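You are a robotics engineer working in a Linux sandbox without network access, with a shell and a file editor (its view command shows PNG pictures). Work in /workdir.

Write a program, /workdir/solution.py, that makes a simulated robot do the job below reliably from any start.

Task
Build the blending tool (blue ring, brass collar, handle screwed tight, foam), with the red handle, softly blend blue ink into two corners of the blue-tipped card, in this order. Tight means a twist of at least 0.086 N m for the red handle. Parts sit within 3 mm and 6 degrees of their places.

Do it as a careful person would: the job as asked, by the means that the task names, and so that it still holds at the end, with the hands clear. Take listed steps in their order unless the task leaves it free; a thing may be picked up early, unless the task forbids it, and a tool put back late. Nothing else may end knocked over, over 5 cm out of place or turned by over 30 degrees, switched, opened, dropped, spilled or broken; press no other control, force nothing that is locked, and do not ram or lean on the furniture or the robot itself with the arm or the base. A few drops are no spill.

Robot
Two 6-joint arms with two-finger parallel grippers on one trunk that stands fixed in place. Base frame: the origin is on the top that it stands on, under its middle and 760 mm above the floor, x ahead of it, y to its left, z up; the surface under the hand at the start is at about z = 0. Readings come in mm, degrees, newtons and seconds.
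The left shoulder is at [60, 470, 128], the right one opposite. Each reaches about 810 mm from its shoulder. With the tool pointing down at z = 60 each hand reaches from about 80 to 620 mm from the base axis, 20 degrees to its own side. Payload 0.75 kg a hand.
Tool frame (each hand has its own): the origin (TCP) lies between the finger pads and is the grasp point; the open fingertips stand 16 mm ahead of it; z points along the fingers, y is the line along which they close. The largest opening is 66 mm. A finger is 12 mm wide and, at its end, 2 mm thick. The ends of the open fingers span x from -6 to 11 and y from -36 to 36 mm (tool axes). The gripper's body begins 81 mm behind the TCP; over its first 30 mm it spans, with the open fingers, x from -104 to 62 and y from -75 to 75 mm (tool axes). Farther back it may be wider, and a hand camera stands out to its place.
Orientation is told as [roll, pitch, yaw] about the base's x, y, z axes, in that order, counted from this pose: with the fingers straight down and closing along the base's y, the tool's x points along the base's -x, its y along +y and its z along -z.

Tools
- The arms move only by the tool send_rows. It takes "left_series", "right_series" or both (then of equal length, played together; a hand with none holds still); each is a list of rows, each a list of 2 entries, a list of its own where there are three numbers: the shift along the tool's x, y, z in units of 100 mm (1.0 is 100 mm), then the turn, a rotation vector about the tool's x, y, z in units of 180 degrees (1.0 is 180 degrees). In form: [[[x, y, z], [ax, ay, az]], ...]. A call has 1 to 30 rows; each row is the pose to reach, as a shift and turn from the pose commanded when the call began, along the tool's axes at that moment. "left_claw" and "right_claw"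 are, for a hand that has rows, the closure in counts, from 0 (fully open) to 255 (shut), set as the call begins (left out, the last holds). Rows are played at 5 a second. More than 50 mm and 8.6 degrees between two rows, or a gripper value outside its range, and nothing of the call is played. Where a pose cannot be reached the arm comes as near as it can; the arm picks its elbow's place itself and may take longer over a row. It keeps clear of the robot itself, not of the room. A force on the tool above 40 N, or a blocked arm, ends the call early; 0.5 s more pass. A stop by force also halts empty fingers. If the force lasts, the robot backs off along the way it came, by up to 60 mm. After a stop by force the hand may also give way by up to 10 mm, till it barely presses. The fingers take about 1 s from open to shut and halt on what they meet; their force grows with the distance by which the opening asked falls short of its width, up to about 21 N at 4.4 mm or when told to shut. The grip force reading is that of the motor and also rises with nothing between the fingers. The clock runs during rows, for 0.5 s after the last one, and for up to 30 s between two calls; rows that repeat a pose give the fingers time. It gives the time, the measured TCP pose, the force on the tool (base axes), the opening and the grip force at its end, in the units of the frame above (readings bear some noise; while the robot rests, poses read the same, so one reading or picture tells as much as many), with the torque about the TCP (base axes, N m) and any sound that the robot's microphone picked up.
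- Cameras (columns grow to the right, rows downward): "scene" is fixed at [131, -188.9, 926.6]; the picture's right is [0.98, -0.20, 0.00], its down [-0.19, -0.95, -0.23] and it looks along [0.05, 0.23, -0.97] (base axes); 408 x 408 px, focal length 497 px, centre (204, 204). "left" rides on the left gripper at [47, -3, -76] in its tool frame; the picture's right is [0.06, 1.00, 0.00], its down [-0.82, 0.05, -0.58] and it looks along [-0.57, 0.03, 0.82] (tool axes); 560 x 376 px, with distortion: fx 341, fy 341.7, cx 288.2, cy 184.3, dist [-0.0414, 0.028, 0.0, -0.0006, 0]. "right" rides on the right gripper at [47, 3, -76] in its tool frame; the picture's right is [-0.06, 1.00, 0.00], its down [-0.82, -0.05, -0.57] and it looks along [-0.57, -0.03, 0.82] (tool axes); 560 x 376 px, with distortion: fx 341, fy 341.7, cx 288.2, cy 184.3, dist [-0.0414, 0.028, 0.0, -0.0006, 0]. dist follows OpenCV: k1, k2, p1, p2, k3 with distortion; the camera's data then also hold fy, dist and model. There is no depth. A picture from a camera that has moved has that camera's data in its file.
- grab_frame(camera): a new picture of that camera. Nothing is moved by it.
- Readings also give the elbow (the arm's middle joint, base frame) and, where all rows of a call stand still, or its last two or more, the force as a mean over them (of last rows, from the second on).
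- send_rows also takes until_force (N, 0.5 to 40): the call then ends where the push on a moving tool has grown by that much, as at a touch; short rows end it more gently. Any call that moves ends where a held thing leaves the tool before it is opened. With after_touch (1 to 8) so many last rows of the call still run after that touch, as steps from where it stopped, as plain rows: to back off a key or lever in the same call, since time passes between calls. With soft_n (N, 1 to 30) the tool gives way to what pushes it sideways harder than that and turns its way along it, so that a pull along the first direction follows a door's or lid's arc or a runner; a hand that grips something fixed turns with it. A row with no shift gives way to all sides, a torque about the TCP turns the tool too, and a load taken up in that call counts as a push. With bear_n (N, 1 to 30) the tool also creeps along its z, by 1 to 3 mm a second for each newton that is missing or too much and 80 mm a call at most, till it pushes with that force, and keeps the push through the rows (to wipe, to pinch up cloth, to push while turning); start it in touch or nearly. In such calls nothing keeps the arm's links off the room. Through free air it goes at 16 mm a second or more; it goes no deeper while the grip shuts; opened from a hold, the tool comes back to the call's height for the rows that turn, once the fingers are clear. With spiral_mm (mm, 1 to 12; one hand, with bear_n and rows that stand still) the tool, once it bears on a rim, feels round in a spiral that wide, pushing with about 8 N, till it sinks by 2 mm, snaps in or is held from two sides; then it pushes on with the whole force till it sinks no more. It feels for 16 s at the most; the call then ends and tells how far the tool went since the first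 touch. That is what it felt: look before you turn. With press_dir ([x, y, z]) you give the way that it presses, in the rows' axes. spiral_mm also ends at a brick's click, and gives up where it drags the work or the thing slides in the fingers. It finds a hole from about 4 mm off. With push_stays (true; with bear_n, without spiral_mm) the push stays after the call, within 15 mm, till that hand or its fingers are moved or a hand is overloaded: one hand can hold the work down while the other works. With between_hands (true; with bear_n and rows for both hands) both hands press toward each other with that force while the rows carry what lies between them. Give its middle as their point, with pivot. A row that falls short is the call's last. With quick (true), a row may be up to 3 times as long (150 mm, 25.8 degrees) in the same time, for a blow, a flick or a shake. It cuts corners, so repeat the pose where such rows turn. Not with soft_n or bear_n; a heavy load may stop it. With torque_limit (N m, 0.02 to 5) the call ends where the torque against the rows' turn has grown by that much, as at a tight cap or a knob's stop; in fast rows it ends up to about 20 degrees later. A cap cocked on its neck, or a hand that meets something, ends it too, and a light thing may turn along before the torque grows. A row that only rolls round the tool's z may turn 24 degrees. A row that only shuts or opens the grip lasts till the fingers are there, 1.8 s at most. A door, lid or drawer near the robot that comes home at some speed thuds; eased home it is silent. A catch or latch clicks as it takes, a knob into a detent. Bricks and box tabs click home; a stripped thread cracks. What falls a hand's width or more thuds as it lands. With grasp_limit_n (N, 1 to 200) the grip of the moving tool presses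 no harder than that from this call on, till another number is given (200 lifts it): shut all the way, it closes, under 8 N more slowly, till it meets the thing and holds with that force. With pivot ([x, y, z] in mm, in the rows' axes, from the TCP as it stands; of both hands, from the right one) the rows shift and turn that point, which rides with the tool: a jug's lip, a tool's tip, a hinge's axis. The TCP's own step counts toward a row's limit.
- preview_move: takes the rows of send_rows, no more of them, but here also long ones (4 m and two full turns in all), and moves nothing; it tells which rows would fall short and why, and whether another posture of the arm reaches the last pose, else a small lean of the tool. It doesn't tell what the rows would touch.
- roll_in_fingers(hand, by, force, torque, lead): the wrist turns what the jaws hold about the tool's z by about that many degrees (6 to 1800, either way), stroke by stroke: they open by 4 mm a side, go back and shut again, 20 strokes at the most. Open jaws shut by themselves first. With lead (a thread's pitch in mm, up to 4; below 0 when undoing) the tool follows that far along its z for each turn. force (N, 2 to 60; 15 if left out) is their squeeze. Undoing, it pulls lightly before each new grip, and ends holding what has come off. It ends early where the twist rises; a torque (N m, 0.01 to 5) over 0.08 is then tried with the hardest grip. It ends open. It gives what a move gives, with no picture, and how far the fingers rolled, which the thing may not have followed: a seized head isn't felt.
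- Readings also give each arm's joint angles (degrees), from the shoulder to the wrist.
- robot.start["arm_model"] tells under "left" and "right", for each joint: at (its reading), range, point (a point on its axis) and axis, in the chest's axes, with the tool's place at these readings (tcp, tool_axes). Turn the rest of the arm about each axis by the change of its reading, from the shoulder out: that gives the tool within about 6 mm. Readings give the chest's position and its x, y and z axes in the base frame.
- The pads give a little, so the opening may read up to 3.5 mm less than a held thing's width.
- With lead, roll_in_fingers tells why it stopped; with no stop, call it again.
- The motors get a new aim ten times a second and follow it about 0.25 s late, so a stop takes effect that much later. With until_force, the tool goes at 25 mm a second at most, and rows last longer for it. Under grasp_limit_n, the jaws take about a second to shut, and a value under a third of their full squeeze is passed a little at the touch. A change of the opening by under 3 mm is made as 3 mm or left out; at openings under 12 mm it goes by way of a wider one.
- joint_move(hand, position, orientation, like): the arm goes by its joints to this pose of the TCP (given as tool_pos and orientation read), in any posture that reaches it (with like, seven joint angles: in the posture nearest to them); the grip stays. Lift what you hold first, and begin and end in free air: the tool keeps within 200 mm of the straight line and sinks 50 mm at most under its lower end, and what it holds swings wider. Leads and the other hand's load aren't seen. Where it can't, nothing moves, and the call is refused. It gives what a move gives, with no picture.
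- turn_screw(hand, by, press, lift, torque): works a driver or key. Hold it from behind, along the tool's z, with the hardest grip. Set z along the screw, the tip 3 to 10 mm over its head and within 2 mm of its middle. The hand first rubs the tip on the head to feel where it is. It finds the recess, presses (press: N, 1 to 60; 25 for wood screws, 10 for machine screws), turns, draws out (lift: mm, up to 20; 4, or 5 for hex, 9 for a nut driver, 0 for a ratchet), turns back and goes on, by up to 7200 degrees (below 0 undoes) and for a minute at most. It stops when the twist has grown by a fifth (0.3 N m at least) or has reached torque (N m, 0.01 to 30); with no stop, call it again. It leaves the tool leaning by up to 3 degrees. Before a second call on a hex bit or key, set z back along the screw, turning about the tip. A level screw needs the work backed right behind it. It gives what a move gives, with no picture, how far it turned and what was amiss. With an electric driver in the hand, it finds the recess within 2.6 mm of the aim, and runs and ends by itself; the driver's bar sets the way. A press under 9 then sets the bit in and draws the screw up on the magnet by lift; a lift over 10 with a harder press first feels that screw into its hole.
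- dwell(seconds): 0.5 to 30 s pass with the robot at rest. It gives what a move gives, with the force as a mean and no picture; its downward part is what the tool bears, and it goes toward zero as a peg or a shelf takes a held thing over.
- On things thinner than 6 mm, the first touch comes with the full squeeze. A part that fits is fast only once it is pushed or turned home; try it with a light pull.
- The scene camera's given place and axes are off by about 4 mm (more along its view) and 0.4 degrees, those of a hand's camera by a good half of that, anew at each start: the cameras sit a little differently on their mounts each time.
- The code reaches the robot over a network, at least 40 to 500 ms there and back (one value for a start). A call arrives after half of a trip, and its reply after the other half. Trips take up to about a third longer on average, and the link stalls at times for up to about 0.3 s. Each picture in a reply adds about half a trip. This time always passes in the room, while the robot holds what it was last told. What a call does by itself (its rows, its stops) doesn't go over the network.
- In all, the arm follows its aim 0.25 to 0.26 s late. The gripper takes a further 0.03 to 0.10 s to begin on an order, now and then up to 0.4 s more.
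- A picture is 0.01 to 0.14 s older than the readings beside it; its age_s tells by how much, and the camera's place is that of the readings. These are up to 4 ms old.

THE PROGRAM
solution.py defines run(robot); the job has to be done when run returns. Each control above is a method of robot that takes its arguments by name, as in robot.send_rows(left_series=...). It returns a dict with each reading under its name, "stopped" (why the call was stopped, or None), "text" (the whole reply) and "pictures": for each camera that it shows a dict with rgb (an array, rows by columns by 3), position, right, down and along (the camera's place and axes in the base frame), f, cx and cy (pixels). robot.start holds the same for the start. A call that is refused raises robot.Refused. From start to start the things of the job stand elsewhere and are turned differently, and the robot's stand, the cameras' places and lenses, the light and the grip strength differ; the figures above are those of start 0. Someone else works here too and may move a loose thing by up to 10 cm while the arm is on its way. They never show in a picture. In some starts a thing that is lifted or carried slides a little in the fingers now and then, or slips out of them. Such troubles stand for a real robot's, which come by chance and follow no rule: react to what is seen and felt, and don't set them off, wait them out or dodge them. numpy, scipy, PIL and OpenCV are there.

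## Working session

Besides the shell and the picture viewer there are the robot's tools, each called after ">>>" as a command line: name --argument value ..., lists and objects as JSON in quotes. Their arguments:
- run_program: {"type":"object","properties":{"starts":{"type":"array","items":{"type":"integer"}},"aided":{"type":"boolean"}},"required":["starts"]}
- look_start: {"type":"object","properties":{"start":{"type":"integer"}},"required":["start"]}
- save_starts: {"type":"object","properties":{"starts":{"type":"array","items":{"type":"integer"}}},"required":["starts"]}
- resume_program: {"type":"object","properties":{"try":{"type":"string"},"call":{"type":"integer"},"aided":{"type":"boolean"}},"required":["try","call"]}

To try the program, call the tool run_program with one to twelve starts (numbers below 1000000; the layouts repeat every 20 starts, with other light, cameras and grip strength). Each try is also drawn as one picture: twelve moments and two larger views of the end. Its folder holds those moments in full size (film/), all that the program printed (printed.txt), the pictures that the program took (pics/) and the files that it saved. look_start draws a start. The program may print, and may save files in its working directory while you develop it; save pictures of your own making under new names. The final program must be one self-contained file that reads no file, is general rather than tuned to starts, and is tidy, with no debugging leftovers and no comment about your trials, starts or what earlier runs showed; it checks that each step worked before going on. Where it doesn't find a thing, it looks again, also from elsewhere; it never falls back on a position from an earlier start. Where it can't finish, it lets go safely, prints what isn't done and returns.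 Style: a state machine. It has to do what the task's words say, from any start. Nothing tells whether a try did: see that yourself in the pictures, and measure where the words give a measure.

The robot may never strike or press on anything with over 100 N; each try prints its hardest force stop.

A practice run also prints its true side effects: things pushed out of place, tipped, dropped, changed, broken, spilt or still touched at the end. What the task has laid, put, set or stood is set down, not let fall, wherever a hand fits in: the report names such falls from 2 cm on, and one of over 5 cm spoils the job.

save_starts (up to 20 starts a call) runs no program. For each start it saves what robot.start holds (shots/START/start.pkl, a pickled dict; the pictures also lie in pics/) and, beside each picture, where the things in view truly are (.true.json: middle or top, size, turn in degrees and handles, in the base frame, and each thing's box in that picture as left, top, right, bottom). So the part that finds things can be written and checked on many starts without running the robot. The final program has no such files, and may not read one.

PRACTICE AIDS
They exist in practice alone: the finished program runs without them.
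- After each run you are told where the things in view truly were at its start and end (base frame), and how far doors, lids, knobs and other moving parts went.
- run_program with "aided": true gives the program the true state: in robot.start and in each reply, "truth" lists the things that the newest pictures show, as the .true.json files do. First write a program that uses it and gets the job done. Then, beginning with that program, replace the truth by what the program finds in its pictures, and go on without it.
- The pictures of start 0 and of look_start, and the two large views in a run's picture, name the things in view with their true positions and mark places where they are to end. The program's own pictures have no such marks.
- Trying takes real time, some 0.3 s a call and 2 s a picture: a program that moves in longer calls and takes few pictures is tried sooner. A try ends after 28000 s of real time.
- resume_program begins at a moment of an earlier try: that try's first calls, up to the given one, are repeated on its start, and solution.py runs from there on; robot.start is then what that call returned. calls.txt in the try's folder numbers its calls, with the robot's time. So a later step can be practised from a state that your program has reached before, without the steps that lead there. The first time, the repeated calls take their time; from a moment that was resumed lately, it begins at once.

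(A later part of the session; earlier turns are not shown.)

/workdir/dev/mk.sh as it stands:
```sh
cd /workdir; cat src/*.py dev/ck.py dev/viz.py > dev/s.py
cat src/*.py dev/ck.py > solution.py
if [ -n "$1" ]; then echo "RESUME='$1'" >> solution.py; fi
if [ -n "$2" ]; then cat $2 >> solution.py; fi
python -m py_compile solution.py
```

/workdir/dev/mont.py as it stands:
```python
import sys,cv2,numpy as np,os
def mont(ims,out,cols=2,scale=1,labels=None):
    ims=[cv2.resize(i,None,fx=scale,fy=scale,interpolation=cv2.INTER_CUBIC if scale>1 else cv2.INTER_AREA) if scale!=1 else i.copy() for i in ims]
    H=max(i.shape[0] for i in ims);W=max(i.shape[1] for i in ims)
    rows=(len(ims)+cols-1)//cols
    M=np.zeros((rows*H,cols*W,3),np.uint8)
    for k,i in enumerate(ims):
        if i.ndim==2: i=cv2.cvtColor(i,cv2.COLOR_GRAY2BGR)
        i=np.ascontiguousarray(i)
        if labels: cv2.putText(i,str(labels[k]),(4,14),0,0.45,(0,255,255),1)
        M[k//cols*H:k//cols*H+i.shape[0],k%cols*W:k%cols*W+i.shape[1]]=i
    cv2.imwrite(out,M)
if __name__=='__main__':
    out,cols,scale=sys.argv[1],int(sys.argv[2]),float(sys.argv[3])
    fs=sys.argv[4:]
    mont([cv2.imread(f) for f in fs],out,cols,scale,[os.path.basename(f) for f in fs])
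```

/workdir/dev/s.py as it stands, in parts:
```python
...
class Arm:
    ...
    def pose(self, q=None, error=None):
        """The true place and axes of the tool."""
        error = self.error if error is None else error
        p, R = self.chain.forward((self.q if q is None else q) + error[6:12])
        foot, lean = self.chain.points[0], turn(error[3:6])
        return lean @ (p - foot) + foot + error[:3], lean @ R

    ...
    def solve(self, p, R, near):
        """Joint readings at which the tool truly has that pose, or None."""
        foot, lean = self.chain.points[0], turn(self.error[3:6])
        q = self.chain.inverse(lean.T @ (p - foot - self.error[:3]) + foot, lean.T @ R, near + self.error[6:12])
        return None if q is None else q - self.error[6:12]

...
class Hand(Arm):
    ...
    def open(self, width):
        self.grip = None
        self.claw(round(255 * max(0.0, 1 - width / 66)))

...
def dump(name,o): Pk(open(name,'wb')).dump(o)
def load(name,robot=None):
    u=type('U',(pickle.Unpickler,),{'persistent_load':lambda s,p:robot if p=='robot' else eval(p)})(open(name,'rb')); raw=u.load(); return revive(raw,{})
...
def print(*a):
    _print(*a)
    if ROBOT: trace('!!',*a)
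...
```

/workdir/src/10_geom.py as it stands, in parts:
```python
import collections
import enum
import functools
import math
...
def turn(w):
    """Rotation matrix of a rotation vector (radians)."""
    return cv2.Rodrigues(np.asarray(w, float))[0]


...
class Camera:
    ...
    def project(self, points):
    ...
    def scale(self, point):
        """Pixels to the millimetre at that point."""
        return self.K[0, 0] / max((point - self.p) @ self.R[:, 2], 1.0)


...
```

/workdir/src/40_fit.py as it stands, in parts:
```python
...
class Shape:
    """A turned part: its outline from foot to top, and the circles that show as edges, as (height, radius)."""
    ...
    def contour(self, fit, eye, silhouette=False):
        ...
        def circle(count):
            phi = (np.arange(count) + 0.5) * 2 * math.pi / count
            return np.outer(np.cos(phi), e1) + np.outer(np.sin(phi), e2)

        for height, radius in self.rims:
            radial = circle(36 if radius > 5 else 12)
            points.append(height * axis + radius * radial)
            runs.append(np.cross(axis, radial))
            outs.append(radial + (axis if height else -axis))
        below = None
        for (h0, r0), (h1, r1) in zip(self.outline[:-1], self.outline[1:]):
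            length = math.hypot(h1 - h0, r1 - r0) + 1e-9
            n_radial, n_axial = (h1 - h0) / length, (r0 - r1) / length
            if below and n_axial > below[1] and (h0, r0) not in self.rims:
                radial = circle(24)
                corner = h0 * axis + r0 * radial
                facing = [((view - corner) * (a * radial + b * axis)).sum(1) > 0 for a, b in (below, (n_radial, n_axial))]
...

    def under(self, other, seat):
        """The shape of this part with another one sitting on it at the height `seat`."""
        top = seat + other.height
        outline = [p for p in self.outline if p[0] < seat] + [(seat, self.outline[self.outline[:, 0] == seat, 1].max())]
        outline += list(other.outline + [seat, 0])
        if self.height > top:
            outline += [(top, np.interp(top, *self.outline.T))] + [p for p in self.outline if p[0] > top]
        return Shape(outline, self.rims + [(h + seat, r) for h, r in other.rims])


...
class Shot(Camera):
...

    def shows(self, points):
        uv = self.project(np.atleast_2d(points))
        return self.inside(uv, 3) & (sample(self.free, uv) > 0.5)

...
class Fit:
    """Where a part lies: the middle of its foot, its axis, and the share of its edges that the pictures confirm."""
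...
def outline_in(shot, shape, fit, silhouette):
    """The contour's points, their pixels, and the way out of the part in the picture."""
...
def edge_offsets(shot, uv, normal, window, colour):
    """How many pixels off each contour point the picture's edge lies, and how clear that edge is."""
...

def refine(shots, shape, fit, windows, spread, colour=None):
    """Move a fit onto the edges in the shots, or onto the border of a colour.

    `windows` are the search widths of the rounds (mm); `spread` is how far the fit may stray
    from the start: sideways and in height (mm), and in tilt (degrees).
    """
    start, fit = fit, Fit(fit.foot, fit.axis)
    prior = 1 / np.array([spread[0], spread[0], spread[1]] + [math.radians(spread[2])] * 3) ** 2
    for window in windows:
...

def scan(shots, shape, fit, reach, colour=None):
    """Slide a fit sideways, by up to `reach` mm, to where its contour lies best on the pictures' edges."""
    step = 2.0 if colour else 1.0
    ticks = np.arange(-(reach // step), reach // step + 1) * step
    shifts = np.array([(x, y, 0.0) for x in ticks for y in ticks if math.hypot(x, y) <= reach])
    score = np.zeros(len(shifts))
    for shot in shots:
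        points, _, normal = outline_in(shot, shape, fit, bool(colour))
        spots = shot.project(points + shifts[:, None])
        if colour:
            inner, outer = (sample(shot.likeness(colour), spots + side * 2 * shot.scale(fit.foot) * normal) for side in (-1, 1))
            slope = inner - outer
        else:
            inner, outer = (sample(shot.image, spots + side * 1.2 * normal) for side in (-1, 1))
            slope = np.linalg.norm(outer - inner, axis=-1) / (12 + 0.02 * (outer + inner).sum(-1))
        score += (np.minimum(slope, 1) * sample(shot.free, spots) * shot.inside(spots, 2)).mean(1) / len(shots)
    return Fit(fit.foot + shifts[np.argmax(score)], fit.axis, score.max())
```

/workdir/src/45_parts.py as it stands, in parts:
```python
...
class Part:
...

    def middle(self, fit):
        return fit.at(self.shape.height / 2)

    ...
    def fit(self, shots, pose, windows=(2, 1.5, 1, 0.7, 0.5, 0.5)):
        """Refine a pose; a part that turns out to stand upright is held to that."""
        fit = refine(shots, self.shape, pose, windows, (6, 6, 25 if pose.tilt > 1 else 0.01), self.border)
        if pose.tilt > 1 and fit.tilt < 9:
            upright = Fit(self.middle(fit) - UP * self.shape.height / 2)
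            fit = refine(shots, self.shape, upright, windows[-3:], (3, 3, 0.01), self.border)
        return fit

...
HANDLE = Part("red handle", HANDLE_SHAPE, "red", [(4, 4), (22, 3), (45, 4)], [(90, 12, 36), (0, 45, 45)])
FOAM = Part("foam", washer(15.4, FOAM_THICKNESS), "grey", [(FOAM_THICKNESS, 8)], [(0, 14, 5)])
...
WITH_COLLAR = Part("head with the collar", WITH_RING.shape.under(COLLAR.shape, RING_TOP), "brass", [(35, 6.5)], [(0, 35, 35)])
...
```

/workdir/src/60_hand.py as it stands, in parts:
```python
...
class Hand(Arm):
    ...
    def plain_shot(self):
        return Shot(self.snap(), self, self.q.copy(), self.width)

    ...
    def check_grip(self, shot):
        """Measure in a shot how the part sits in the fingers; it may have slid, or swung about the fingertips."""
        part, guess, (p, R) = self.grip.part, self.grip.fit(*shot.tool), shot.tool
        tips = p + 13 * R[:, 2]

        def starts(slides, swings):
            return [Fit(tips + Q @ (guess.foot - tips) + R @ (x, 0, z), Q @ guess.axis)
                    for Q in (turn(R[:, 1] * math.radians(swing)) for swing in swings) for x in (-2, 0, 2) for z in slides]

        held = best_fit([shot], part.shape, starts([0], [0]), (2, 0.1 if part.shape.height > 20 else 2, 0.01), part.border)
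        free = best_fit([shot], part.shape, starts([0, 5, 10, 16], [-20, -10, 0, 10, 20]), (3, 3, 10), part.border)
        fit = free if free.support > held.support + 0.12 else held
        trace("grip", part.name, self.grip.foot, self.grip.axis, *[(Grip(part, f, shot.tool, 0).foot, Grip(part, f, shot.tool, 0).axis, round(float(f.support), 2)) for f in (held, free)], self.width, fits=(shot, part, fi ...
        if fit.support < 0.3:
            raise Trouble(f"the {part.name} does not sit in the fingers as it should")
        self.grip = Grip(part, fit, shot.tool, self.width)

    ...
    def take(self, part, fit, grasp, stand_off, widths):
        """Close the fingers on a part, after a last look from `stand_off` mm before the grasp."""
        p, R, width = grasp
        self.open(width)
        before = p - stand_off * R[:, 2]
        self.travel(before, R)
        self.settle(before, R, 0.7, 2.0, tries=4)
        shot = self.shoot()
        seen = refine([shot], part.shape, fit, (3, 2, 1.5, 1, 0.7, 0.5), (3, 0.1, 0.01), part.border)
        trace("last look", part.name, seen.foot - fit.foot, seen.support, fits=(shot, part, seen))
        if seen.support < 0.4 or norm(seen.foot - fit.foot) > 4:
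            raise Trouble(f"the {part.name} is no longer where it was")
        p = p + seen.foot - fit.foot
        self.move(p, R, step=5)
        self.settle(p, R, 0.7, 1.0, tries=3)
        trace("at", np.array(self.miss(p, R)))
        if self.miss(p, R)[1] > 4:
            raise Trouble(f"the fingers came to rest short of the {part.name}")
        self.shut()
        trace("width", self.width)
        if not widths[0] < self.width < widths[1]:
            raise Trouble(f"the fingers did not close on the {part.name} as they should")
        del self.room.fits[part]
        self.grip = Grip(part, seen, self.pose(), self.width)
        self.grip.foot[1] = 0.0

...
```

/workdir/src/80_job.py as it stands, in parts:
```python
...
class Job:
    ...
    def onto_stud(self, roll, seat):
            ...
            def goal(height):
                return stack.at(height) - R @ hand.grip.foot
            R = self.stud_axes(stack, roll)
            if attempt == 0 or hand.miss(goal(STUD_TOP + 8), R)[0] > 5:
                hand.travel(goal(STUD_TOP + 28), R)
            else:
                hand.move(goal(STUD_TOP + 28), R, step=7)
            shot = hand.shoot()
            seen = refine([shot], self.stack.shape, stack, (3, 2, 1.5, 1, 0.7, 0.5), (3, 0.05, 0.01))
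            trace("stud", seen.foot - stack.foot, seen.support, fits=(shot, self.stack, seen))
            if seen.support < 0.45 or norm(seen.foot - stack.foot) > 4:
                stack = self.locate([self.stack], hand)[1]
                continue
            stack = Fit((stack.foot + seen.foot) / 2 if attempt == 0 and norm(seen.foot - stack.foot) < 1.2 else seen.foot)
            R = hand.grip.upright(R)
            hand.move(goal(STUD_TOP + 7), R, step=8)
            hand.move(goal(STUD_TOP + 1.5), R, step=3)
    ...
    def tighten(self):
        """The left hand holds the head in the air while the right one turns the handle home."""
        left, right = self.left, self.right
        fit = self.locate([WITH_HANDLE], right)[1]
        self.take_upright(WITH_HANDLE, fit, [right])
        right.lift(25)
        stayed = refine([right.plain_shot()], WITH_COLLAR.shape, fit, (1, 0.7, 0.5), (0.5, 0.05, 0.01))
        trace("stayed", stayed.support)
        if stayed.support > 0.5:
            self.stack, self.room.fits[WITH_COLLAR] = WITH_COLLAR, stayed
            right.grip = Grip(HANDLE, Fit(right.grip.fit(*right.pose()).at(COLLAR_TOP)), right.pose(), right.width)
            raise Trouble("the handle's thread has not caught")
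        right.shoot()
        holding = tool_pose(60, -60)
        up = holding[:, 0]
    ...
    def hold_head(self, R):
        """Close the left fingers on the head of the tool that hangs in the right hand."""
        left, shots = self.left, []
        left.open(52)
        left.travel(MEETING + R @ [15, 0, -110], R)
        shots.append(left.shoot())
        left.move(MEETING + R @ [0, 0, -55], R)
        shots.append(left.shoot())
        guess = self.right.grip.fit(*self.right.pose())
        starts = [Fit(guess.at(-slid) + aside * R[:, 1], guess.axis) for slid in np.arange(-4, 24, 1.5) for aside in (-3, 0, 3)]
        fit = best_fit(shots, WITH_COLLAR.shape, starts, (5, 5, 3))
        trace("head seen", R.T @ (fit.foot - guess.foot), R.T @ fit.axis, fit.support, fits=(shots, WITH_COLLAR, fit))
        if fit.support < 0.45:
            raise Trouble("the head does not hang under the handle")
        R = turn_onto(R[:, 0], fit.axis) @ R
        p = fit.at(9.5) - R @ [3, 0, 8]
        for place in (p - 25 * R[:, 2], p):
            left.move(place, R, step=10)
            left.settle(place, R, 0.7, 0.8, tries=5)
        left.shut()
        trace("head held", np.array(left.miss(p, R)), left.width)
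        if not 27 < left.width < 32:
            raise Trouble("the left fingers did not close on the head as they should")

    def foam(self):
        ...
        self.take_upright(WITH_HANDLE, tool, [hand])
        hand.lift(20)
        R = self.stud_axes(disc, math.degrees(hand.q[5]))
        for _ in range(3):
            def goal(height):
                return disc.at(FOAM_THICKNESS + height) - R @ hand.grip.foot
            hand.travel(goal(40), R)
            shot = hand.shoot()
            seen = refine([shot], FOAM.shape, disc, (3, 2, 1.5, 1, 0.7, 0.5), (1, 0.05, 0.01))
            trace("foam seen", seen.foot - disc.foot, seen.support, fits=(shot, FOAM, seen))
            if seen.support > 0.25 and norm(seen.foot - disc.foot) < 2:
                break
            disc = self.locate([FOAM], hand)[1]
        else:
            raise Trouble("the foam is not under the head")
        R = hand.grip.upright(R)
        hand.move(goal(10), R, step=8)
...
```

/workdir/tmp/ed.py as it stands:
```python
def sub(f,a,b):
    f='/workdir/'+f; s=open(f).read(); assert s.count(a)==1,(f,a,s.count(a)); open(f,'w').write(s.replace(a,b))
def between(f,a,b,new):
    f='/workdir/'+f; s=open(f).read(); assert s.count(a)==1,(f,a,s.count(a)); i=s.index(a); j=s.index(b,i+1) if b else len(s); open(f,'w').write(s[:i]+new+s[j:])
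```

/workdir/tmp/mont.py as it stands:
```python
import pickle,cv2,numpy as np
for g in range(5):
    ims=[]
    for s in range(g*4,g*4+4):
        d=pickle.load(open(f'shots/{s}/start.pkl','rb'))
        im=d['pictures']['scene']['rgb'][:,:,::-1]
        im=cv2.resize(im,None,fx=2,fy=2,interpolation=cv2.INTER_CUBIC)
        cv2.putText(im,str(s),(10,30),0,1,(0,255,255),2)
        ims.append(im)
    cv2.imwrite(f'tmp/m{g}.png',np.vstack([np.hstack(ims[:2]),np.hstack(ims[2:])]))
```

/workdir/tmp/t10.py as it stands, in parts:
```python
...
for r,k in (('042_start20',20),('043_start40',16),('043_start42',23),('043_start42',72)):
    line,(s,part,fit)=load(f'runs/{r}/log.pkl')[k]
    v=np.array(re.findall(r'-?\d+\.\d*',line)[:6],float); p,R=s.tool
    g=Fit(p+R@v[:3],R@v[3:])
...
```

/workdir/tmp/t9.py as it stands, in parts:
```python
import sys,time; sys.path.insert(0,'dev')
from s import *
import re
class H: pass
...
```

View /workdir/tmp/v.png

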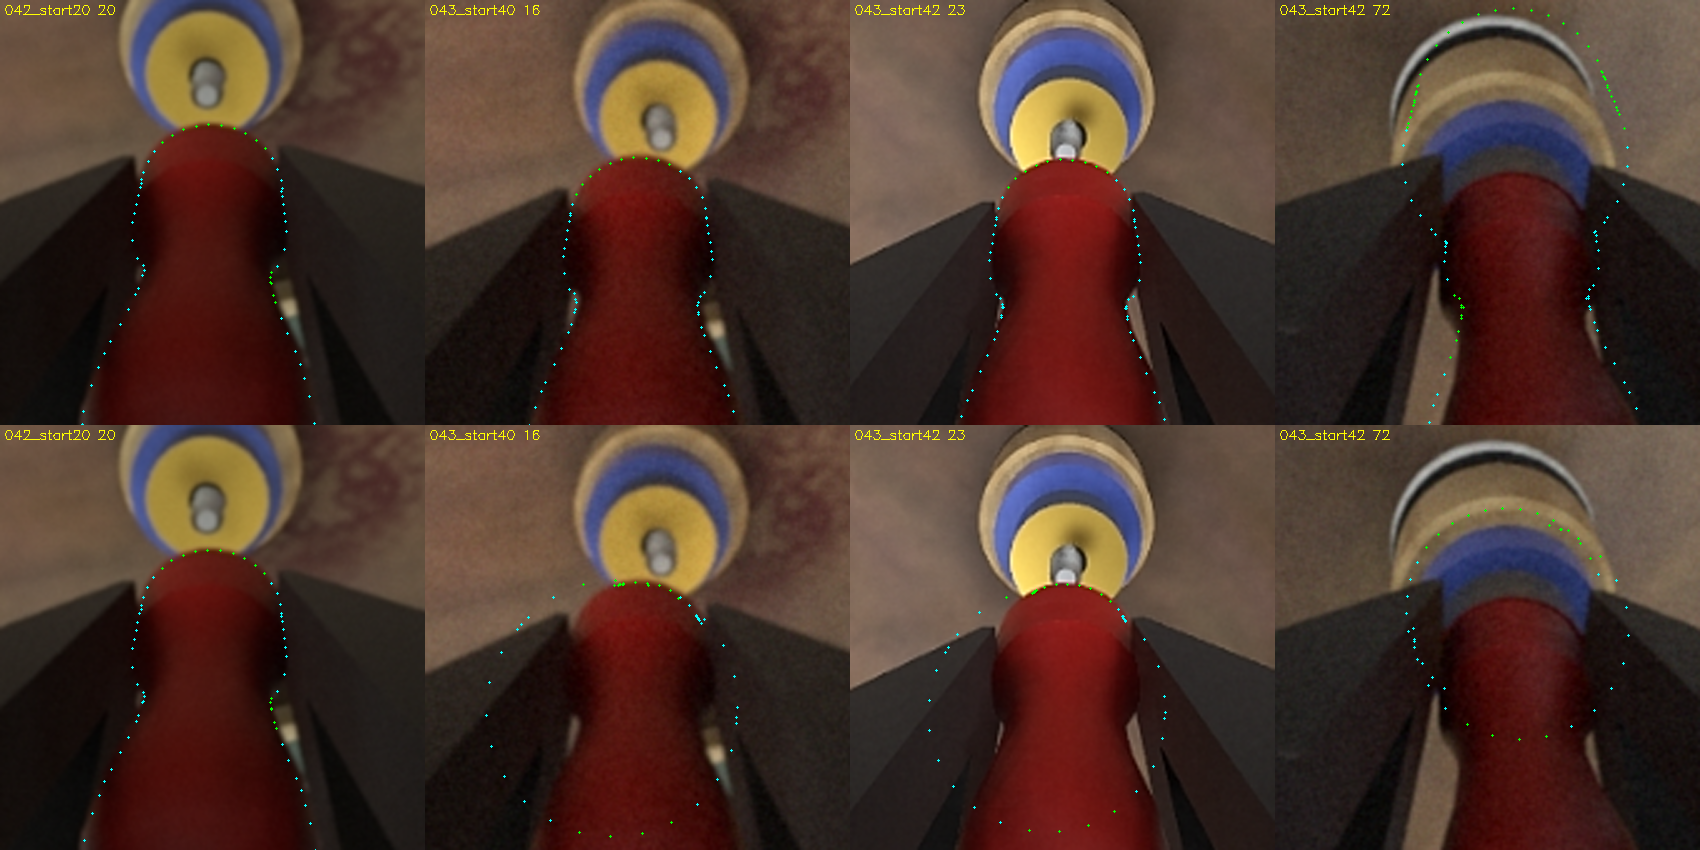

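```bash
cd /workdir && grep '^==' runs/042_start20/trace.txt | cut -c1-40; echo; grep '^==' runs/043_start41/trace.txt | cut -c1-40 | head -50 | paste - - -; cat dev/t.sh; cat dev/fake.py; cat tmp/m1.py; cat dev/data.py; cat tmp/t1.py
```

```text
== CALIBRATE call 0 t0 head[345,-118,22]
== SURVEY call 55 t121 head[345,-118,22]
== INSPECT call 55 t121 head[345,-118,22
== RING call 60 t142 head[345,-118,22]t0
== INSPECT call 73 t163 head[345,-118,22
== RING call 78 t171 head[345,-118,22]t0
== INSPECT call 126 t243 head[347,-117,2
== COLLAR call 131 t252 head[347,-117,22
== INSPECT call 172 t315 head[346,-117,2
== STAND call 177 t324 head[346,-117,22]
== SCREW call 258 t451 head[346,-116,22]
== TIGHTEN call 321 t614 head[348,-111,2
== INSPECT call 402 t726 head[269,-31,22
== FOAM call 407 t734 head[269,-31,22]t0
== INSPECT call 446 t798 head[277,-19,28
== HAND_OVER call 451 t806 head[277,-19,
== end call 453

== CALIBRATE call 0 t0 head[310,-150,22]	== SURVEY call 55 t123 head[310,-150,22]	== INSPECT call 55 t123 head[310,-150,22
== RING call 60 t143 head[310,-150,22]t0	== INSPECT call 94 t192 head[311,-150,22	== COLLAR call 99 t200 head[311,-150,22]
== INSPECT call 149 t274 head[312,-149,2	== STAND call 167 t313 head[312,-149,22]	== INSPECT call 175 t328 head[312,-149,2
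== STAND call 192 t366 head[312,-149,22]	== INSPECT call 316 t581 head[313,-148,2	== STAND call 321 t589 head[313,-148,22]
== INSPECT call 413 t745 head[314,-147,2	== STAND call 431 t781 head[314,-147,22]	== SCREW call 462 t832 head[314,-147,22]
== INSPECT call 477 t868 head[314,-146,2	== STAND call 482 t876 head[314,-146,22]	== INSPECT call 620 t1122 head[314,-146,
== STAND call 638 t1159 head[314,-146,22	== SCREW call 708 t1278 head[317,-143,21	== INSPECT call 723 t1314 head[296,-113,
== INSPECT call 802 t1479 head[296,-113,	== INSPECT call 894 t1682 head[296,-113,	== INSPECT call 987 t1874 head[276,-101,
== SCREW call 992 t1883 head[276,-101,22	== TIGHTEN call 1074 t2081 head[278,-93,	== INSPECT call 1158 t2202 head[374,-225
== FOAM call 1163 t2209 head[374,-225,22	== INSPECT call 1202 t2276 head[214,-44,	== HAND_OVER call 1207 t2284 head[214,-4
== INK call 1224 t2318 head[216,-45,45]t	== BLEND call 1239 t2355 head[199,294,93	== BLEND call 1254 t2390 head[215,124,65
== BLEND call 1269 t2423 head[234,126,62	== INK call 1273 t2430 head[310,172,101]	== BLEND call 1283 t2455 head[198,294,94
== BLEND call 1298 t2490 head[214,128,67	== BLEND call 1313 t2523 head[238,121,67	== BLEND call 1328 t2557 head[219,123,65
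== BLEND call 1343 t2590 head[233,111,64	== INK call 1347 t2598 head[274,199,105]	== BLEND call 1356 t2620 head[198,293,93
== BLEND call 1371 t2656 head[224,130,61	== BLEND call 1386 t2690 head[220,102,63	== INK call 1390 t2697 head[267,197,105]
== BLEND call 1399 t2719 head[198,296,92	== BLEND call 1403 t2728 head[303,173,10	== BLEND call 1418 t2764 head[197,30,55]
== INSPECT call 1432 t2790 head[365,177,	== HAND_OVER call 1437 t2798 head[365,17	
# usage: sh dev/t.sh run [from-pattern] ; short trace
sed -E 's/ +/ /g; s/\[ /[/g; s/ \]/]/g; s/, /,/g' /workdir/runs/$1*/trace.txt
# ideal robot without pictures, for dry runs of motion code
import pickle,numpy as np
from scipy.spatial.transform import Rotation
class Fake:
    class Refused(Exception): pass
    def __init__(s,S,k=2):
        s.S=S; s.start=pickle.load(open(f'/workdir/shots/{k}/start.pkl','rb')); s.c={h:S.Chain(s.start,h) for h in('left','right')}; s.q={h:c.home.copy() for h,c in s.c.items()}; s.w={'left':66,'right':66}
    def reply(s):
        o={'stopped':None,'text':'','time_s':0}
        for h,c in s.c.items():
            p,R=c.forward(s.q[h]); o[h+'_tool_pos']=p; o[h+'_orientation']=Rotation.from_matrix(R@s.S.TOOL_DOWN).as_euler('xyz',degrees=True); o[h+'_joint angles']=np.insert(np.degrees(s.q[h]),2,0); o[h+'_width']=s.w[h]; o[h+'_moment']=np.zeros(3)
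        return o
    def dwell(s,**k): return s.reply()
    def send_rows(s,**k):
        for h,c in s.c.items():
            p,R=c.forward(s.q[h])
            for d,w in k.get(h+'_series',[]): s.q[h]=c.inverse(p+R@np.array(d)*100,R@s.S.turn(np.array(w)*np.pi),s.q[h])
        return s.reply()
import sys,pickle,numpy as np
np.set_printoptions(precision=2,suppress=True,linewidth=200)
M=pickle.load(open(f'runs/{sys.argv[1]}/moves.pkl','rb'))
for m in M:
    if int(sys.argv[2])<=m['n']<=int(sys.argv[3]):
        d=np.degrees
        print(m['n'],m['hand'][0],m['by'][0][:6],m['by'][1][:6],'r',m['rest'],'dq',d(m['q']-m['q0']),'lag',d(m['aims'][-1]-m['q']),'p',np.round(m['pose'][0],1))
print(d(m['lag']))
import sys,glob; sys.path.insert(0,'/workdir/dev')
from s import *
OFF={24:(-5,-6.7),31:(-2.6,-2.8),36:(-4.6,-2.2),37:(.6,.1),21:(6.2,3.3),28:(-4,-2),30:(6,5.5),33:(-1,-.5),35:(-1.6,-3),38:(-6.8,-5.7)}
def sets():
    for n in sorted(glob.glob('/workdir/runs/04[01]_start*')):
        L,R,D=load(n+'/data.pkl'); k=int(n[-2:]); D['off']=np.r_[OFF[k],0]
        sh=lambda V:[Shot(v.picture,v.arm,v.q,66) for v in V]
        D['S']={h:sh(V) for h,V in D['survey'].items()}; D['H']={h:sh(V) for h,V in D['hover'].items()}
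        yield k,L,R,D
import sys; sys.path.insert(0,'/workdir/dev')
from data import *
NAMES={RING:'blue ring',COLLAR:'brass collar',HANDLE:'red handle',FOAM:'fresh foam disc',HEAD:'wooden head'}
for k,L,R,D in sets():
    for mode in('survey','hover'):
        out=[];t0=time.time()
        for part,name in NAMES.items():
            t=D['truth'][name]; c=np.array(t['centre'])+D['off']
            F=part.find(D['S']['right'],np.array([270,-150,0]),300) if mode=='survey' else part.find(D['H'][name],c,130)
            if not F: out.append('none'); continue
            f=F[0]; e=norm(f.at(part.shape.height/2)-c); other=[g.support for g in F if norm(g.at(part.shape.height/2)-c)>15]
            out.append(f"{name[-4:]} e{e:.1f} t{f.tilt:.0f}/{t['tilt']} {f.support:.2f}|{max(other+[0]):.2f}")
        print(k,mode[0],*out,'%.0fs'%(time.time()-t0),sep='  ')
```

```bash
cd /workdir && cat > tmp/p1.py <<'E'
import sys; sys.path.insert(0,'tmp')
from ed import *
f='src/40_fit.py'
sub(f,"outs.append(radial + (axis if height else -axis))","outs.append(radial + (axis if height > self.outline[0, 0] else -axis))")
sub(f,'''    def under(self, other, seat):''','''    def raised(self, height):
        return Shape(self.outline + [height, 0], [(h + height, r) for h, r in self.rims])

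    def under(self, other, seat):''')
sub(f,'''        outline += list(other.outline + [seat, 0])''','''        outline += list(other.raised(seat).outline)''')
sub(f,'''self.rims + [(h + seat, r) for h, r in other.rims])''','''self.rims + other.raised(seat).rims)''')
sub(f,'''    def shows(self, points):''','''    def unmasked(self):
        shot = copy.copy(self)
        shot.free = np.ones_like(self.free)
        return shot

    def shows(self, points):''')
between(f,'def refine(','def scan(','''def refine(sights, fit, windows, spread):
    """Move a fit onto what several sights show, each a shot, a shape, and a colour to follow (None: all edges).

    `windows` are the search widths of the rounds (mm); `spread` is how far the fit may stray
    from the start: sideways and in height (mm), and in tilt (degrees).
    """
    start, fit = fit, Fit(fit.foot, fit.axis)
    prior = 1 / np.array([spread[0], spread[0], spread[1]] + [math.radians(spread[2])] * 3) ** 2
    for window in windows:
        H = np.diag(prior)
        g = prior * np.r_[start.foot - fit.foot, np.cross(fit.axis, start.axis)]
        agree, seen, total = 0.0, 0, 0
        for shot, shape, colour in sights:
            points, uv, normal = outline_in(shot, shape, fit, bool(colour))
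            shown = shot.shows(points)
            seen, total = seen + shown.sum(), total + len(points)
            if not shown.any():
                continue
            points, uv, normal = points[shown], uv[shown], normal[shown]
            pixels = max(2.0, window * shot.scale(fit.foot))
            offset, strength = edge_offsets(shot, uv, normal, pixels, colour)
            shift = np.stack([((shot.project(points + 0.1 * e) - uv) * normal).sum(1) * 10 for e in np.eye(3)], -1)
            J = np.c_[shift, np.cross(points - fit.foot, shift)]
            weight = strength / (1 + (offset / (0.35 * pixels)) ** 2) / max(1.0, 0.3 * pixels) ** 2
            H, g = H + J.T @ (J * weight[:, None]), g + J.T @ (weight * offset)
            agree += (strength * np.exp(-0.5 * (offset / (0.5 + 0.25 * shot.scale(fit.foot))) ** 2)).sum()
        step = np.linalg.solve(H, g)
        fit = Fit(fit.foot + step[:3], turn(step[3:]) @ fit.axis, agree / max(seen, 0.5 * total, 1))
    return fit


def best_fit(sights, starts, spread):
    """The best of the fits that grow from several starts."""
    fits = [refine(sights, start, (2, 1.5, 1, 0.7, 0.5), spread) for start in starts]
    return max(fits, key=lambda fit: fit.support)


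''')
sub('src/10_geom.py','import collections\n','import collections\nimport copy\n')
f='src/45_parts.py'
sub(f,'''    def middle(self, fit):''','''    def sights(self, shots):
        return [(shot, self.shape, self.border) for shot in shots]

    def held_sights(self, shot):
        """What shows of the part between the fingers: its edges beyond them, and all of a handle's outline."""
        if self.colour != "red":
            return self.sights([shot])
        handle = (shot.unmasked(), HANDLE.shape.raised(self.shape.height - HANDLE.shape.height), "red")
        return [handle] + self.sights([shot]) * (self is not HANDLE)

    def middle(self, fit):''')
sub(f,"fit = refine(shots, self.shape, pose, windows, (6, 6, 25 if pose.tilt > 1 else 0.01), self.border)","fit = refine(self.sights(shots), pose, windows, (6, 6, 25 if pose.tilt > 1 else 0.01))")
sub(f,"fit = refine(shots, self.shape, upright, windows[-3:], (3, 3, 0.01), self.border)","fit = refine(self.sights(shots), upright, windows[-3:], (3, 3, 0.01))")
f='src/60_hand.py'
sub(f,"held = best_fit([shot], part.shape, starts([0], [0]), (2, 0.1 if part.shape.height > 20 else 2, 0.01), part.border)","sights = part.held_sights(shot)\n        held = best_fit(sights, starts([0], [0]), (2, 2, 0.01))")
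sub(f,"free = best_fit([shot], part.shape, starts([0, 5, 10, 16], [-20, -10, 0, 10, 20]), (3, 3, 10), part.border)","free = best_fit(sights, starts([0, 5, 10, 16], [-20, -10, 0, 10, 20]), (3, 3, 10))")
sub(f,"refine([shot], part.shape, fit, (3, 2, 1.5, 1, 0.7, 0.5), (3, 0.1, 0.01), part.border)","refine(part.sights([shot]), fit, (3, 2, 1.5, 1, 0.7, 0.5), (3, 0.1, 0.01))")
f='src/80_job.py'
sub(f,"refine([shot], self.stack.shape, stack,","refine(self.stack.sights([shot]), stack,")
sub(f,"refine([right.plain_shot()], WITH_COLLAR.shape, fit,","refine(WITH_COLLAR.sights([right.plain_shot()]), fit,")
sub(f,"best_fit(shots, WITH_COLLAR.shape, starts,","best_fit(WITH_COLLAR.sights(shots), starts,")
sub(f,"refine([shot], FOAM.shape, disc,","refine(FOAM.sights([shot]), disc,")
E
python tmp/p1.py && sh dev/mk.sh && python tmp/t9.py 042_start20 043_start40 043_start42 2>&1 | grep -v 'ring\|collar'
```

```text
17 red handle [39.62 0. 30.2 ] [-0.88 -0. -0.47] [39.19 -0.92 31.52] [-0.88 -0. -0.47] 0.86 [37.5 -0.9 34.7] [-0.83 -0. -0.55] 0.89 17.20 0.6s
20 red handle [ 2.43 0. 19.64] [ 0. -0.01 -1. ] [ 0.82 -0.91 20.7 ] [ 0. -0.01 -1. ] 0.69 [ 0.71 -1.06 20.94] [-0.01 -0. -1. ] 0.69 16.20 0.6s
22 red handle [ 1.14 -0.9 19.66] [ 0. -0.01 -1. ] [ 0.25 -0.95 21.68] [ 0. -0.01 -1. ] 0.52 [ 0.65 -1.04 19.66] [ 0.05 -0. -1. ] 0.69 16.20 0.6s
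28 tool [ 0.4 0. 54.81] [-0. -0. -1.] [-0.15 -0.98 55.42] [ 0. -0. -1.] 0.62 [-0.45 -1.07 54.11] [ 0.02 0.01 -1. ] 0.62 16.50 1.6s
33 tool [ 0.31 0. 53.14] [ 0. -0. -1.] [ 0.02 -0.93 54.14] [-0. -0. -1.] 0.66 [-0.11 -0.93 53.86] [ 0.01 0. -1. ] 0.65 16.50 1.5s
34 tool [ 0.25 -0.86 53.17] [-0. -0. -1.] [ 0.02 -1.01 54.17] [ 0. -0. -1.] 0.67 [-0.07 -0.86 53.8 ] [ 0.01 -0. -1. ] 0.67 16.50 1.5s
13 red handle [41.13 0. 26.86] [-0.92 0. -0.39] [40.73 0.69 27.92] [-0.92 0. -0.39] 0.72 [40.33 -0.15 31.41] [-0.88 0.03 -0.47] 0.9 17.10 0.6s
16 red handle [ 1.12 -0. 18.07] [-0. -0. -1.] [-0.02 0.98 20.41] [ 0. 0. -1.] 0.67 [-0.39 0.8 21.41] [-0.01 0.01 -1. ] 0.72 16.30 0.6s
20 red handle [41.97 0. 27. ] [-0.91 -0. -0.42] [40.83 0.22 26.88] [-0.91 -0. -0.42] 0.86 [40.26 0.21 30.35] [-0.86 -0. -0.51] 0.9 17.00 0.6s
23 red handle [ 1.12 -0. 18.84] [-0. -0. -1.] [ 1.18 0.22 22.16] [ 0. 0. -1.] 0.74 [ 1.11 0.21 21.8 ] [ 0.02 0. -1. ] 0.76 16.10 0.6s
53 red handle [ 2.34 0.14 31.25] [ 0.18 -0.01 -0.98] [ 1.9 0.06 32.58] [ 0.18 -0.01 -0.98] 0.43 [ 1.78 0.09 33.78] [ 0.02 -0. -1. ] 0.71 13.30 0.6s
62 tool [ 0.85 -0. 54.18] [ 0. -0. -1.] [-0.56 0.11 53.92] [ 0. -0. -1.] 0.71 [-0.69 0.35 53.24] [ 0.01 -0. -1. ] 0.73 16.10 1.5s
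64 tool [-0.72 0.2 54.16] [ 0. 0. -1.] [-0.51 0.19 53.52] [ 0. 0. -1.] 0.7 [-0.56 0.13 53.37] [ 0. 0. -1.] 0.71 16.10 1.5s
68 tool [ 1.04 -0. 53.76] [ 0. 0. -1.] [ 0.43 0.08 55.2 ] [ 0. -0. -1.] 0.67 [ 0.21 0.35 54.4 ] [ 0.02 -0. -1. ] 0.72 16.10 1.6s
72 tool with the foam [ 0.33 -0. 56.7 ] [-0. 0.01 -1. ] [-2.18 -0.29 56.53] [ 0. 0.01 -1. ] 0.46 [-1.97 -1.27 57.41] [-0.02 0.03 -1. ] 0.52 17.20 1.6s
257 tool with the foam [ 0.81 0. 58.97] [ 0.01 -0. -1. ] [-0.04 -0.43 59.22] [ 0.01 0. -1. ] 0.68 [ 0.03 -0.64 59.48] [ 0.01 0. -1. ] 0.7 16.10 1.5s
260 tool with the foam [ 0.51 0. 59.55] [ 0. 0. -1.] [-0.25 -0.1 60.6 ] [-0. -0. -1.] 0.57 [-0.42 0.24 60.42] [-0. -0.01 -1. ] 0.66 16.60 1.6s
```

```bash
cd /workdir && cat > tmp/t11.py <<'E'
import sys; sys.path.insert(0,'dev')
from s import *
import re
D=[]
for r in ('042_start20','043_start40','043_start41','043_start42'):
    try: L=load(f'runs/{r}/log.pkl')
    except Exception as e: print(r,e); continue
    last=None;n=0
    for k,(line,(s,part,fit)) in enumerate(L):
        if not line.startswith('grip') or part.colour!='red': continue
        v=np.array(re.findall(r'-?\d+\.\d*',line)[:6],float)
        if abs(v[3])>.03 or abs(v[1])>0.001 and part is HANDLE: continue
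        if part is not HANDLE and abs(v[1])>0.001: continue
        p,R=s.tool; g=Fit(p+R@v[:3],R@v[3:])
        D.append((r,k,s,part,g,v))
pickle.dump([(r,k) for r,k,*_ in D],open('tmp/inhand.pkl','wb'))
for r,k,s,part,g,v in D:
    S=part.held_sights(s); p,R=s.tool
    st=[Fit(g.foot+R@(x,0,0),g.axis) for x in(-2,0,2)]
    a=best_fit(S,st,(2,.05,.01)); b=best_fit(S[-1:],st,(2,3,.01)); c=best_fit(S[:1],st,(2,3,.01))
    use=b if part is not HANDLE else a
    sh,shape,col=S[0]; pts,uv,nm=outline_in(sh,shape,use,True); off,stg=edge_offsets(sh,uv,nm,5,'red')
    h=(pts-use.foot)@use.axis-shape.outline[0,0]; mm=off/np.array([sh.scale(x) for x in pts]); ok=(stg>.3)&sh.shows(pts)
    prof=[np.mean(mm[ok&(h>=lo)&(h<hi)]) if (ok&(h>=lo)&(h<hi)).any() else np.nan for lo,hi in((-1,.5),(.5,6),(6,11),(11,13),(13,24),(24,30),(30,36),(36,42),(42,48),(48,57))]
    print(r[-2:],k,part.name[-4:],'w',s.width,'z %.1f edges %.1f red %.1f'%(v[2],*[(R.T@(f.foot-p))[2] for f in(b,c)]),np.array(prof))
E
python tmp/t11.py 2>&1 | grep -v Warn
```

```text
043_start41 [Errno 2] No such file or directory: 'runs/043_start41/log.pkl'
20 20 ndle w 16.2 z 19.6 edges 20.7 red 20.7 [-0.14 -0.33  0.21 -0.17 -0.05  0.1   0.08  0.01 -0.06 -0.21]
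20 28 tool w 16.5 z 54.8 edges 55.4 red 55.0 [ 0.71 -0.06  0.42  0.15 -0.07 -0.08  0.08  0.02 -0.05 -0.01]
20 33 tool w 16.5 z 53.1 edges 54.1 red 54.1 [ 0.74 -0.15  0.33  0.16 -0.14 -0.12  0.08 -0.19 -0.26 -0.17]
40 16 ndle w 16.3 z 18.1 edges 20.5 red 20.5 [-0.12 -0.32  0.26 -0.32 -0.33 -0.1   0.25 -0.1  -0.24 -0.62]
42 23 ndle w 16.1 z 18.8 edges 22.2 red 22.2 [-0.07 -0.24 -0.02 -0.37 -0.18  0.14  0.35 -0.05 -0.53 -0.69]
42 62 tool w 16.1 z 54.2 edges 53.8 red 53.4 [ 0.51 -0.21  0.21 -0.19 -0.03  0.09  0.27  0.06 -0.05 -0.09]
42 68 tool w 16.1 z 53.8 edges 55.2 red 54.5 [ 0.72 -0.34  0.2   0.07  0.02  0.19  0.38  0.16 -0.19 -0.23]
42 72 foam w 17.2 z 56.7 edges 56.4 red 56.9 [ 0.3   0.05  0.15 -0.12 -0.32 -0.15 -0.25 -0.24 -0.39 -0.23]
42 257 foam w 16.1 z 59.0 edges 58.9 red 59.1 [ 0.29 -0.29  0.   -0.1  -0.12 -0.06  0.14 -0.27 -0.38 -0.21]
42 260 foam w 16.6 z 59.5 edges 59.2 red 60.6 [ 0.39  0.01  0.42 -0.47 -0.14  0.    0.16 -0.35 -0.45 -0.22]
42 265 foam w 16.3 z 58.8 edges 58.4 red 58.7 [ 0.58 -0.19  0.48  0.1  -0.08  0.04  0.02 -0.46  0.08 -0.04]
42 268 foam w 16.3 z 59.0 edges 59.7 red 59.4 [ 0.56 -0.34 -0.04 -0.39 -0.07  0.21  0.25 -0.14 -0.52 -0.12]
42 271 foam w 16.6 z 59.2 edges 58.9 red 60.3 [ 0.33  0.31  0.24 -0.45 -0.25 -0.2  -0.17 -0.32  0.15 -0.11]
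42 274 foam w 16.3 z 59.1 edges 59.3 red 59.4 [ 0.34 -0.64 -0.21 -0.47 -0.13 -0.02  0.05 -0.33 -0.11 -0.12]
```

```bash
cd /workdir && python - <<'E'
import pickle,numpy as np
np.set_printoptions(precision=2,suppress=True,linewidth=200)
M=pickle.load(open('runs/043_start40/moves.pkl','rb'))
d=np.degrees
k0=[i for i,m in enumerate(M) if 'onto_stud' in m['by']][0]
for m in M[k0-9:k0+24]:
    print(m['n'],m['by'][0][:6],m['by'][1][:6],'r',m['rest'],'dq',d(m['q']-m['q0']),'lag',d(m['aims'][-1]-m['q']),'p',np.round(m['pose'][0],1))
print(d(m['lag'])); print(m['J'][:3]*np.pi/180)
E
sed -n 1,60p tmp/x*.py 2>/dev/null | head -5; ls tmp | head -80 | tr '\n' ' '
```

```text
67 settle take r 3 dq [-0.02 -0.02  0.51  0.32 -0.52 -0.04] lag [-0.03 -1.27  0.29  0.86 -0.39 -0.56] p [263.9 -58.3  29.8]
68 settle take r 3 dq [ 0.02 -0.05 -0.2  -0.08  0.56  0.03] lag [-0.04 -1.22 -0.35  0.93 -0.24 -0.6 ] p [263.7 -59.   31.2]
69 settle take r 3 dq [-0.03 -0.07 -0.38  0.28 -0.07 -0.03] lag [-0.02 -1.15 -0.07  0.81 -0.69 -0.56] p [264.2 -56.4  33.6]
70 settle take r 3 dq [ 0.01  0.09 -0.01 -0.51 -0.64 -0.07] lag [-0.03  0.22  0.68  0.72 -0.23 -0.5 ] p [266.5 -55.1  32.9]
72 follow move r 3 dq [ 0.15  1.04  1.22 -0.29 -1.98 -0.14] lag [-0.05  0.55  0.41  0.99 -0.21 -0.63] p [266.1 -57.1  18.5]
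73 settle take r 3 dq [-0.05  0.32  0.02  0.72  0.31 -0.37] lag [-0.    0.39 -0.33  0.9   0.1  -0.26] p [263.7 -57.9  15.8]
74 settle take r 3 dq [-0.    0.   -0.34 -0.21  0.46  0.08] lag [-0.   -1.39 -0.05  0.53 -0.35 -0.34] p [264.4 -57.8  17.4]
75 claw shut r 6 dq [-0.05 -0.04 -0.1  -0.01  0.04 -0.04] lag [ 0.04 -1.35  0.05  0.54 -0.4  -0.3 ] p [265.  -57.5  18.2]
76 follow move r 3 dq [ 0.02 -1.5  -1.72 -0.03  3.73  0.06] lag [ 0.   -2.02 -0.29  0.56  0.17 -0.36] p [264.6 -57.8  38.5]
77 follow travel r 3 dq [-13.36  -4.2   -2.95   0.14   6.68  74.61] lag [-0.31 -1.59 -0.61  0.68  0.37 -0.12] p [ 352.  -118.5   87.6]
79 follow move r 3 dq [-0.14  1.21  1.94 -0.04 -3.45  0.12] lag [-0.22  0.37  0.59  0.67 -0.27 -0.06] p [ 353.2 -118.4   68.3]
80 follow move r 3 dq [ 0.02  0.28  0.65  0.02 -1.02  0.13] lag [-0.22  0.47  0.51  0.68 -0.08 -0.12] p [ 353.  -118.4   62.9]
81 settle onto_s r 3 dq [-0.01  0.17  0.03  0.23  0.36  0.2 ] lag [-0.21  0.38  0.51  0.5   0.13 -0.32] p [ 351.5 -119.2   61.4]
82 settle onto_s r 3 dq [-0.08 -0.    0.05 -0.13  0.03 -0.14] lag [-0.12 -1.5   0.45  0.38 -0.3  -0.18] p [ 352.1 -120.2   61.2]
83 settle onto_s r 3 dq [-0.   -0.01 -0.32 -0.04  0.02  0.01] lag [ 0.03 -1.58 -0.06  0.38 -0.44 -0.2 ] p [ 353.3 -119.    62.8]
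84 settle onto_s r 3 dq [-0.02 -0.09  0.09  0.06 -0.3  -0.04] lag [ 0.14 -1.57  0.58  0.32 -0.27 -0.15] p [ 353.7 -118.5   63.1]
85 settle onto_s r 3 dq [ 0.15 -0.01  0.21 -0.25  0.47 -0.07] lag [ 0.12 -1.55  0.54  0.51 -0.09 -0.09] p [ 351.6 -120.4   62.2]
86 settle onto_s r 3 dq [ 0.   -0.   -0.31  0.08 -0.07  0.07] lag [-0.24  0.25 -0.05  0.71 -0.42 -0.16] p [ 352.6 -118.7   63.7]
87 settle onto_s r 3 dq [-0.05  0.08  0.1   0.28 -0.44  0.15] lag [-0.22  0.19  0.59  0.54 -0.21 -0.31] p [ 352.9 -117.7   62.6]
88 settle onto_s r 3 dq [-0.17 -0.08  0.12 -0.1   0.44 -0.13] lag [ 0.12 -1.39  0.64  0.36 -0.02 -0.18] p [ 352.8 -120.4   62.6]
89 settle onto_s r 3 dq [ 0.07 -0.01  0.43 -0.13 -0.34 -0.08] lag [ 0.24  0.25  0.26  0.42 -0.08 -0.1 ] p [ 352.  -121.2   60.6]
90 settle onto_s r 3 dq [ 0.17  0.05 -0.79  0.11  0.77 -0.08] lag [ 0.19  0.24  0.09  0.56 -0.44 -0.02] p [ 351.6 -118.9   64.1]
91 follow sink r 1 dq [-0.01 -0.02  0.19 -0.06 -0.38  0.22] lag [-0.27 -1.64  0.69  0.42 -0.45 -0.22] p [ 352.1 -118.8   63.3]
92 follow sink r 1 dq [-0.01 -0.06  0.6  -0.09 -0.67 -0.06] lag [-0.26  0.56  0.21  0.53 -0.02 -0.59] p [ 351.8 -119.7   60.8]
93 follow sink r 1 dq [-0.07  0.28 -0.41  0.39  0.31 -0.22] lag [-0.19  0.4  -0.16  0.34 -0.34 -0.37] p [ 351.8 -118.6   60.6]
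94 follow sink r 1 dq [-0.01 -0.02  0.23 -0.21 -0.26 -0.03] lag [ 0.    0.52  0.64  0.34 -0.54  0.1 ] p [ 352.2 -119.4   59.6]
95 follow sink r 1 dq [ 0.02  0.18  0.28 -0.02 -0.36  0.04] lag [-0.02  0.45  0.49  0.36 -0.41  0.06] p [ 351.8 -119.7   56.8]
96 follow sink r 1 dq [-0.01  0.06  0.17 -0.   -0.23 -0.  ] lag [-0.01  0.51  0.44  0.36 -0.42  0.06] p [ 351.7 -120.    55.5]
97 follow sink r 1 dq [ 0.01  0.11  0.15  0.02 -0.35  0.  ] lag [-0.02  0.51  0.41  0.34 -0.3   0.06] p [ 351.8 -119.7   53.9]
98 follow onto_s r 3 dq [ 0.02  1.2   0.61 -0.01 -1.81  0.05] lag [ 0.01  0.32  0.81  0.3  -0.51 -0.01] p [ 352.6 -118.7   41.3]
99 follow sink r 1 dq [-0.03 -0.01  0.1  -0.09 -0.21 -0.09] lag [-0.   -1.62  0.78  0.46 -0.45  0.08] p [ 353.1 -118.9   41. ]
100 follow sink r 1 dq [ 0.05 -0.08  0.42  0.25 -0.4   0.35] lag [-0.05  0.63  0.48  0.43 -0.31 -0.27] p [ 351.6 -118.8   39.6]
101 follow sink r 1 dq [-0.04  0.24  0.01 -0.25 -0.2  -0.23] lag [-0.01  0.53  0.59  0.46 -0.37 -0.48] p [ 352.6 -119.3   37.6]
[[-0.22 -1.62 -0.42  0.4  -0.24 -0.59]
 [-0.05  0.42  0.5   0.63  0.27 -0.15]]
[[-6.01 -0.98 -3.66 -2.48 -2.21 -0.  ]
 [ 5.09 -1.17 -4.39  2.04 -2.69 -0.  ]
 [ 0.   -7.88 -4.58 -0.05  0.16  0.  ]]
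30_calib_old.py D.npy a.png a1.py a10.py a11.py a12.py a13.py a14.py a15.py a16.py a17.py a18.py a19.py a2.py a20.py a21.py a22.py a23.py a24.py a3.py a4.py a5.py a6.py a7.py a8.py a9.py b.png card.py card2.py card3.py card4.py card5.py ed.py inhand.pkl m0.png m1.png m1.py m2.png m2.py m3.png m3.py m4.png mont.py moves.pkl out.pkl p1.py reg_004_start0.pkl reg_004_start6.pkl shots0.pkl src_v1 t1.py t10.py t11.py t2.py t3.py t4.py t5.py t6.py t7.py t8.py t9.py v.png v1.py v2.py v3.py v4.py 
```

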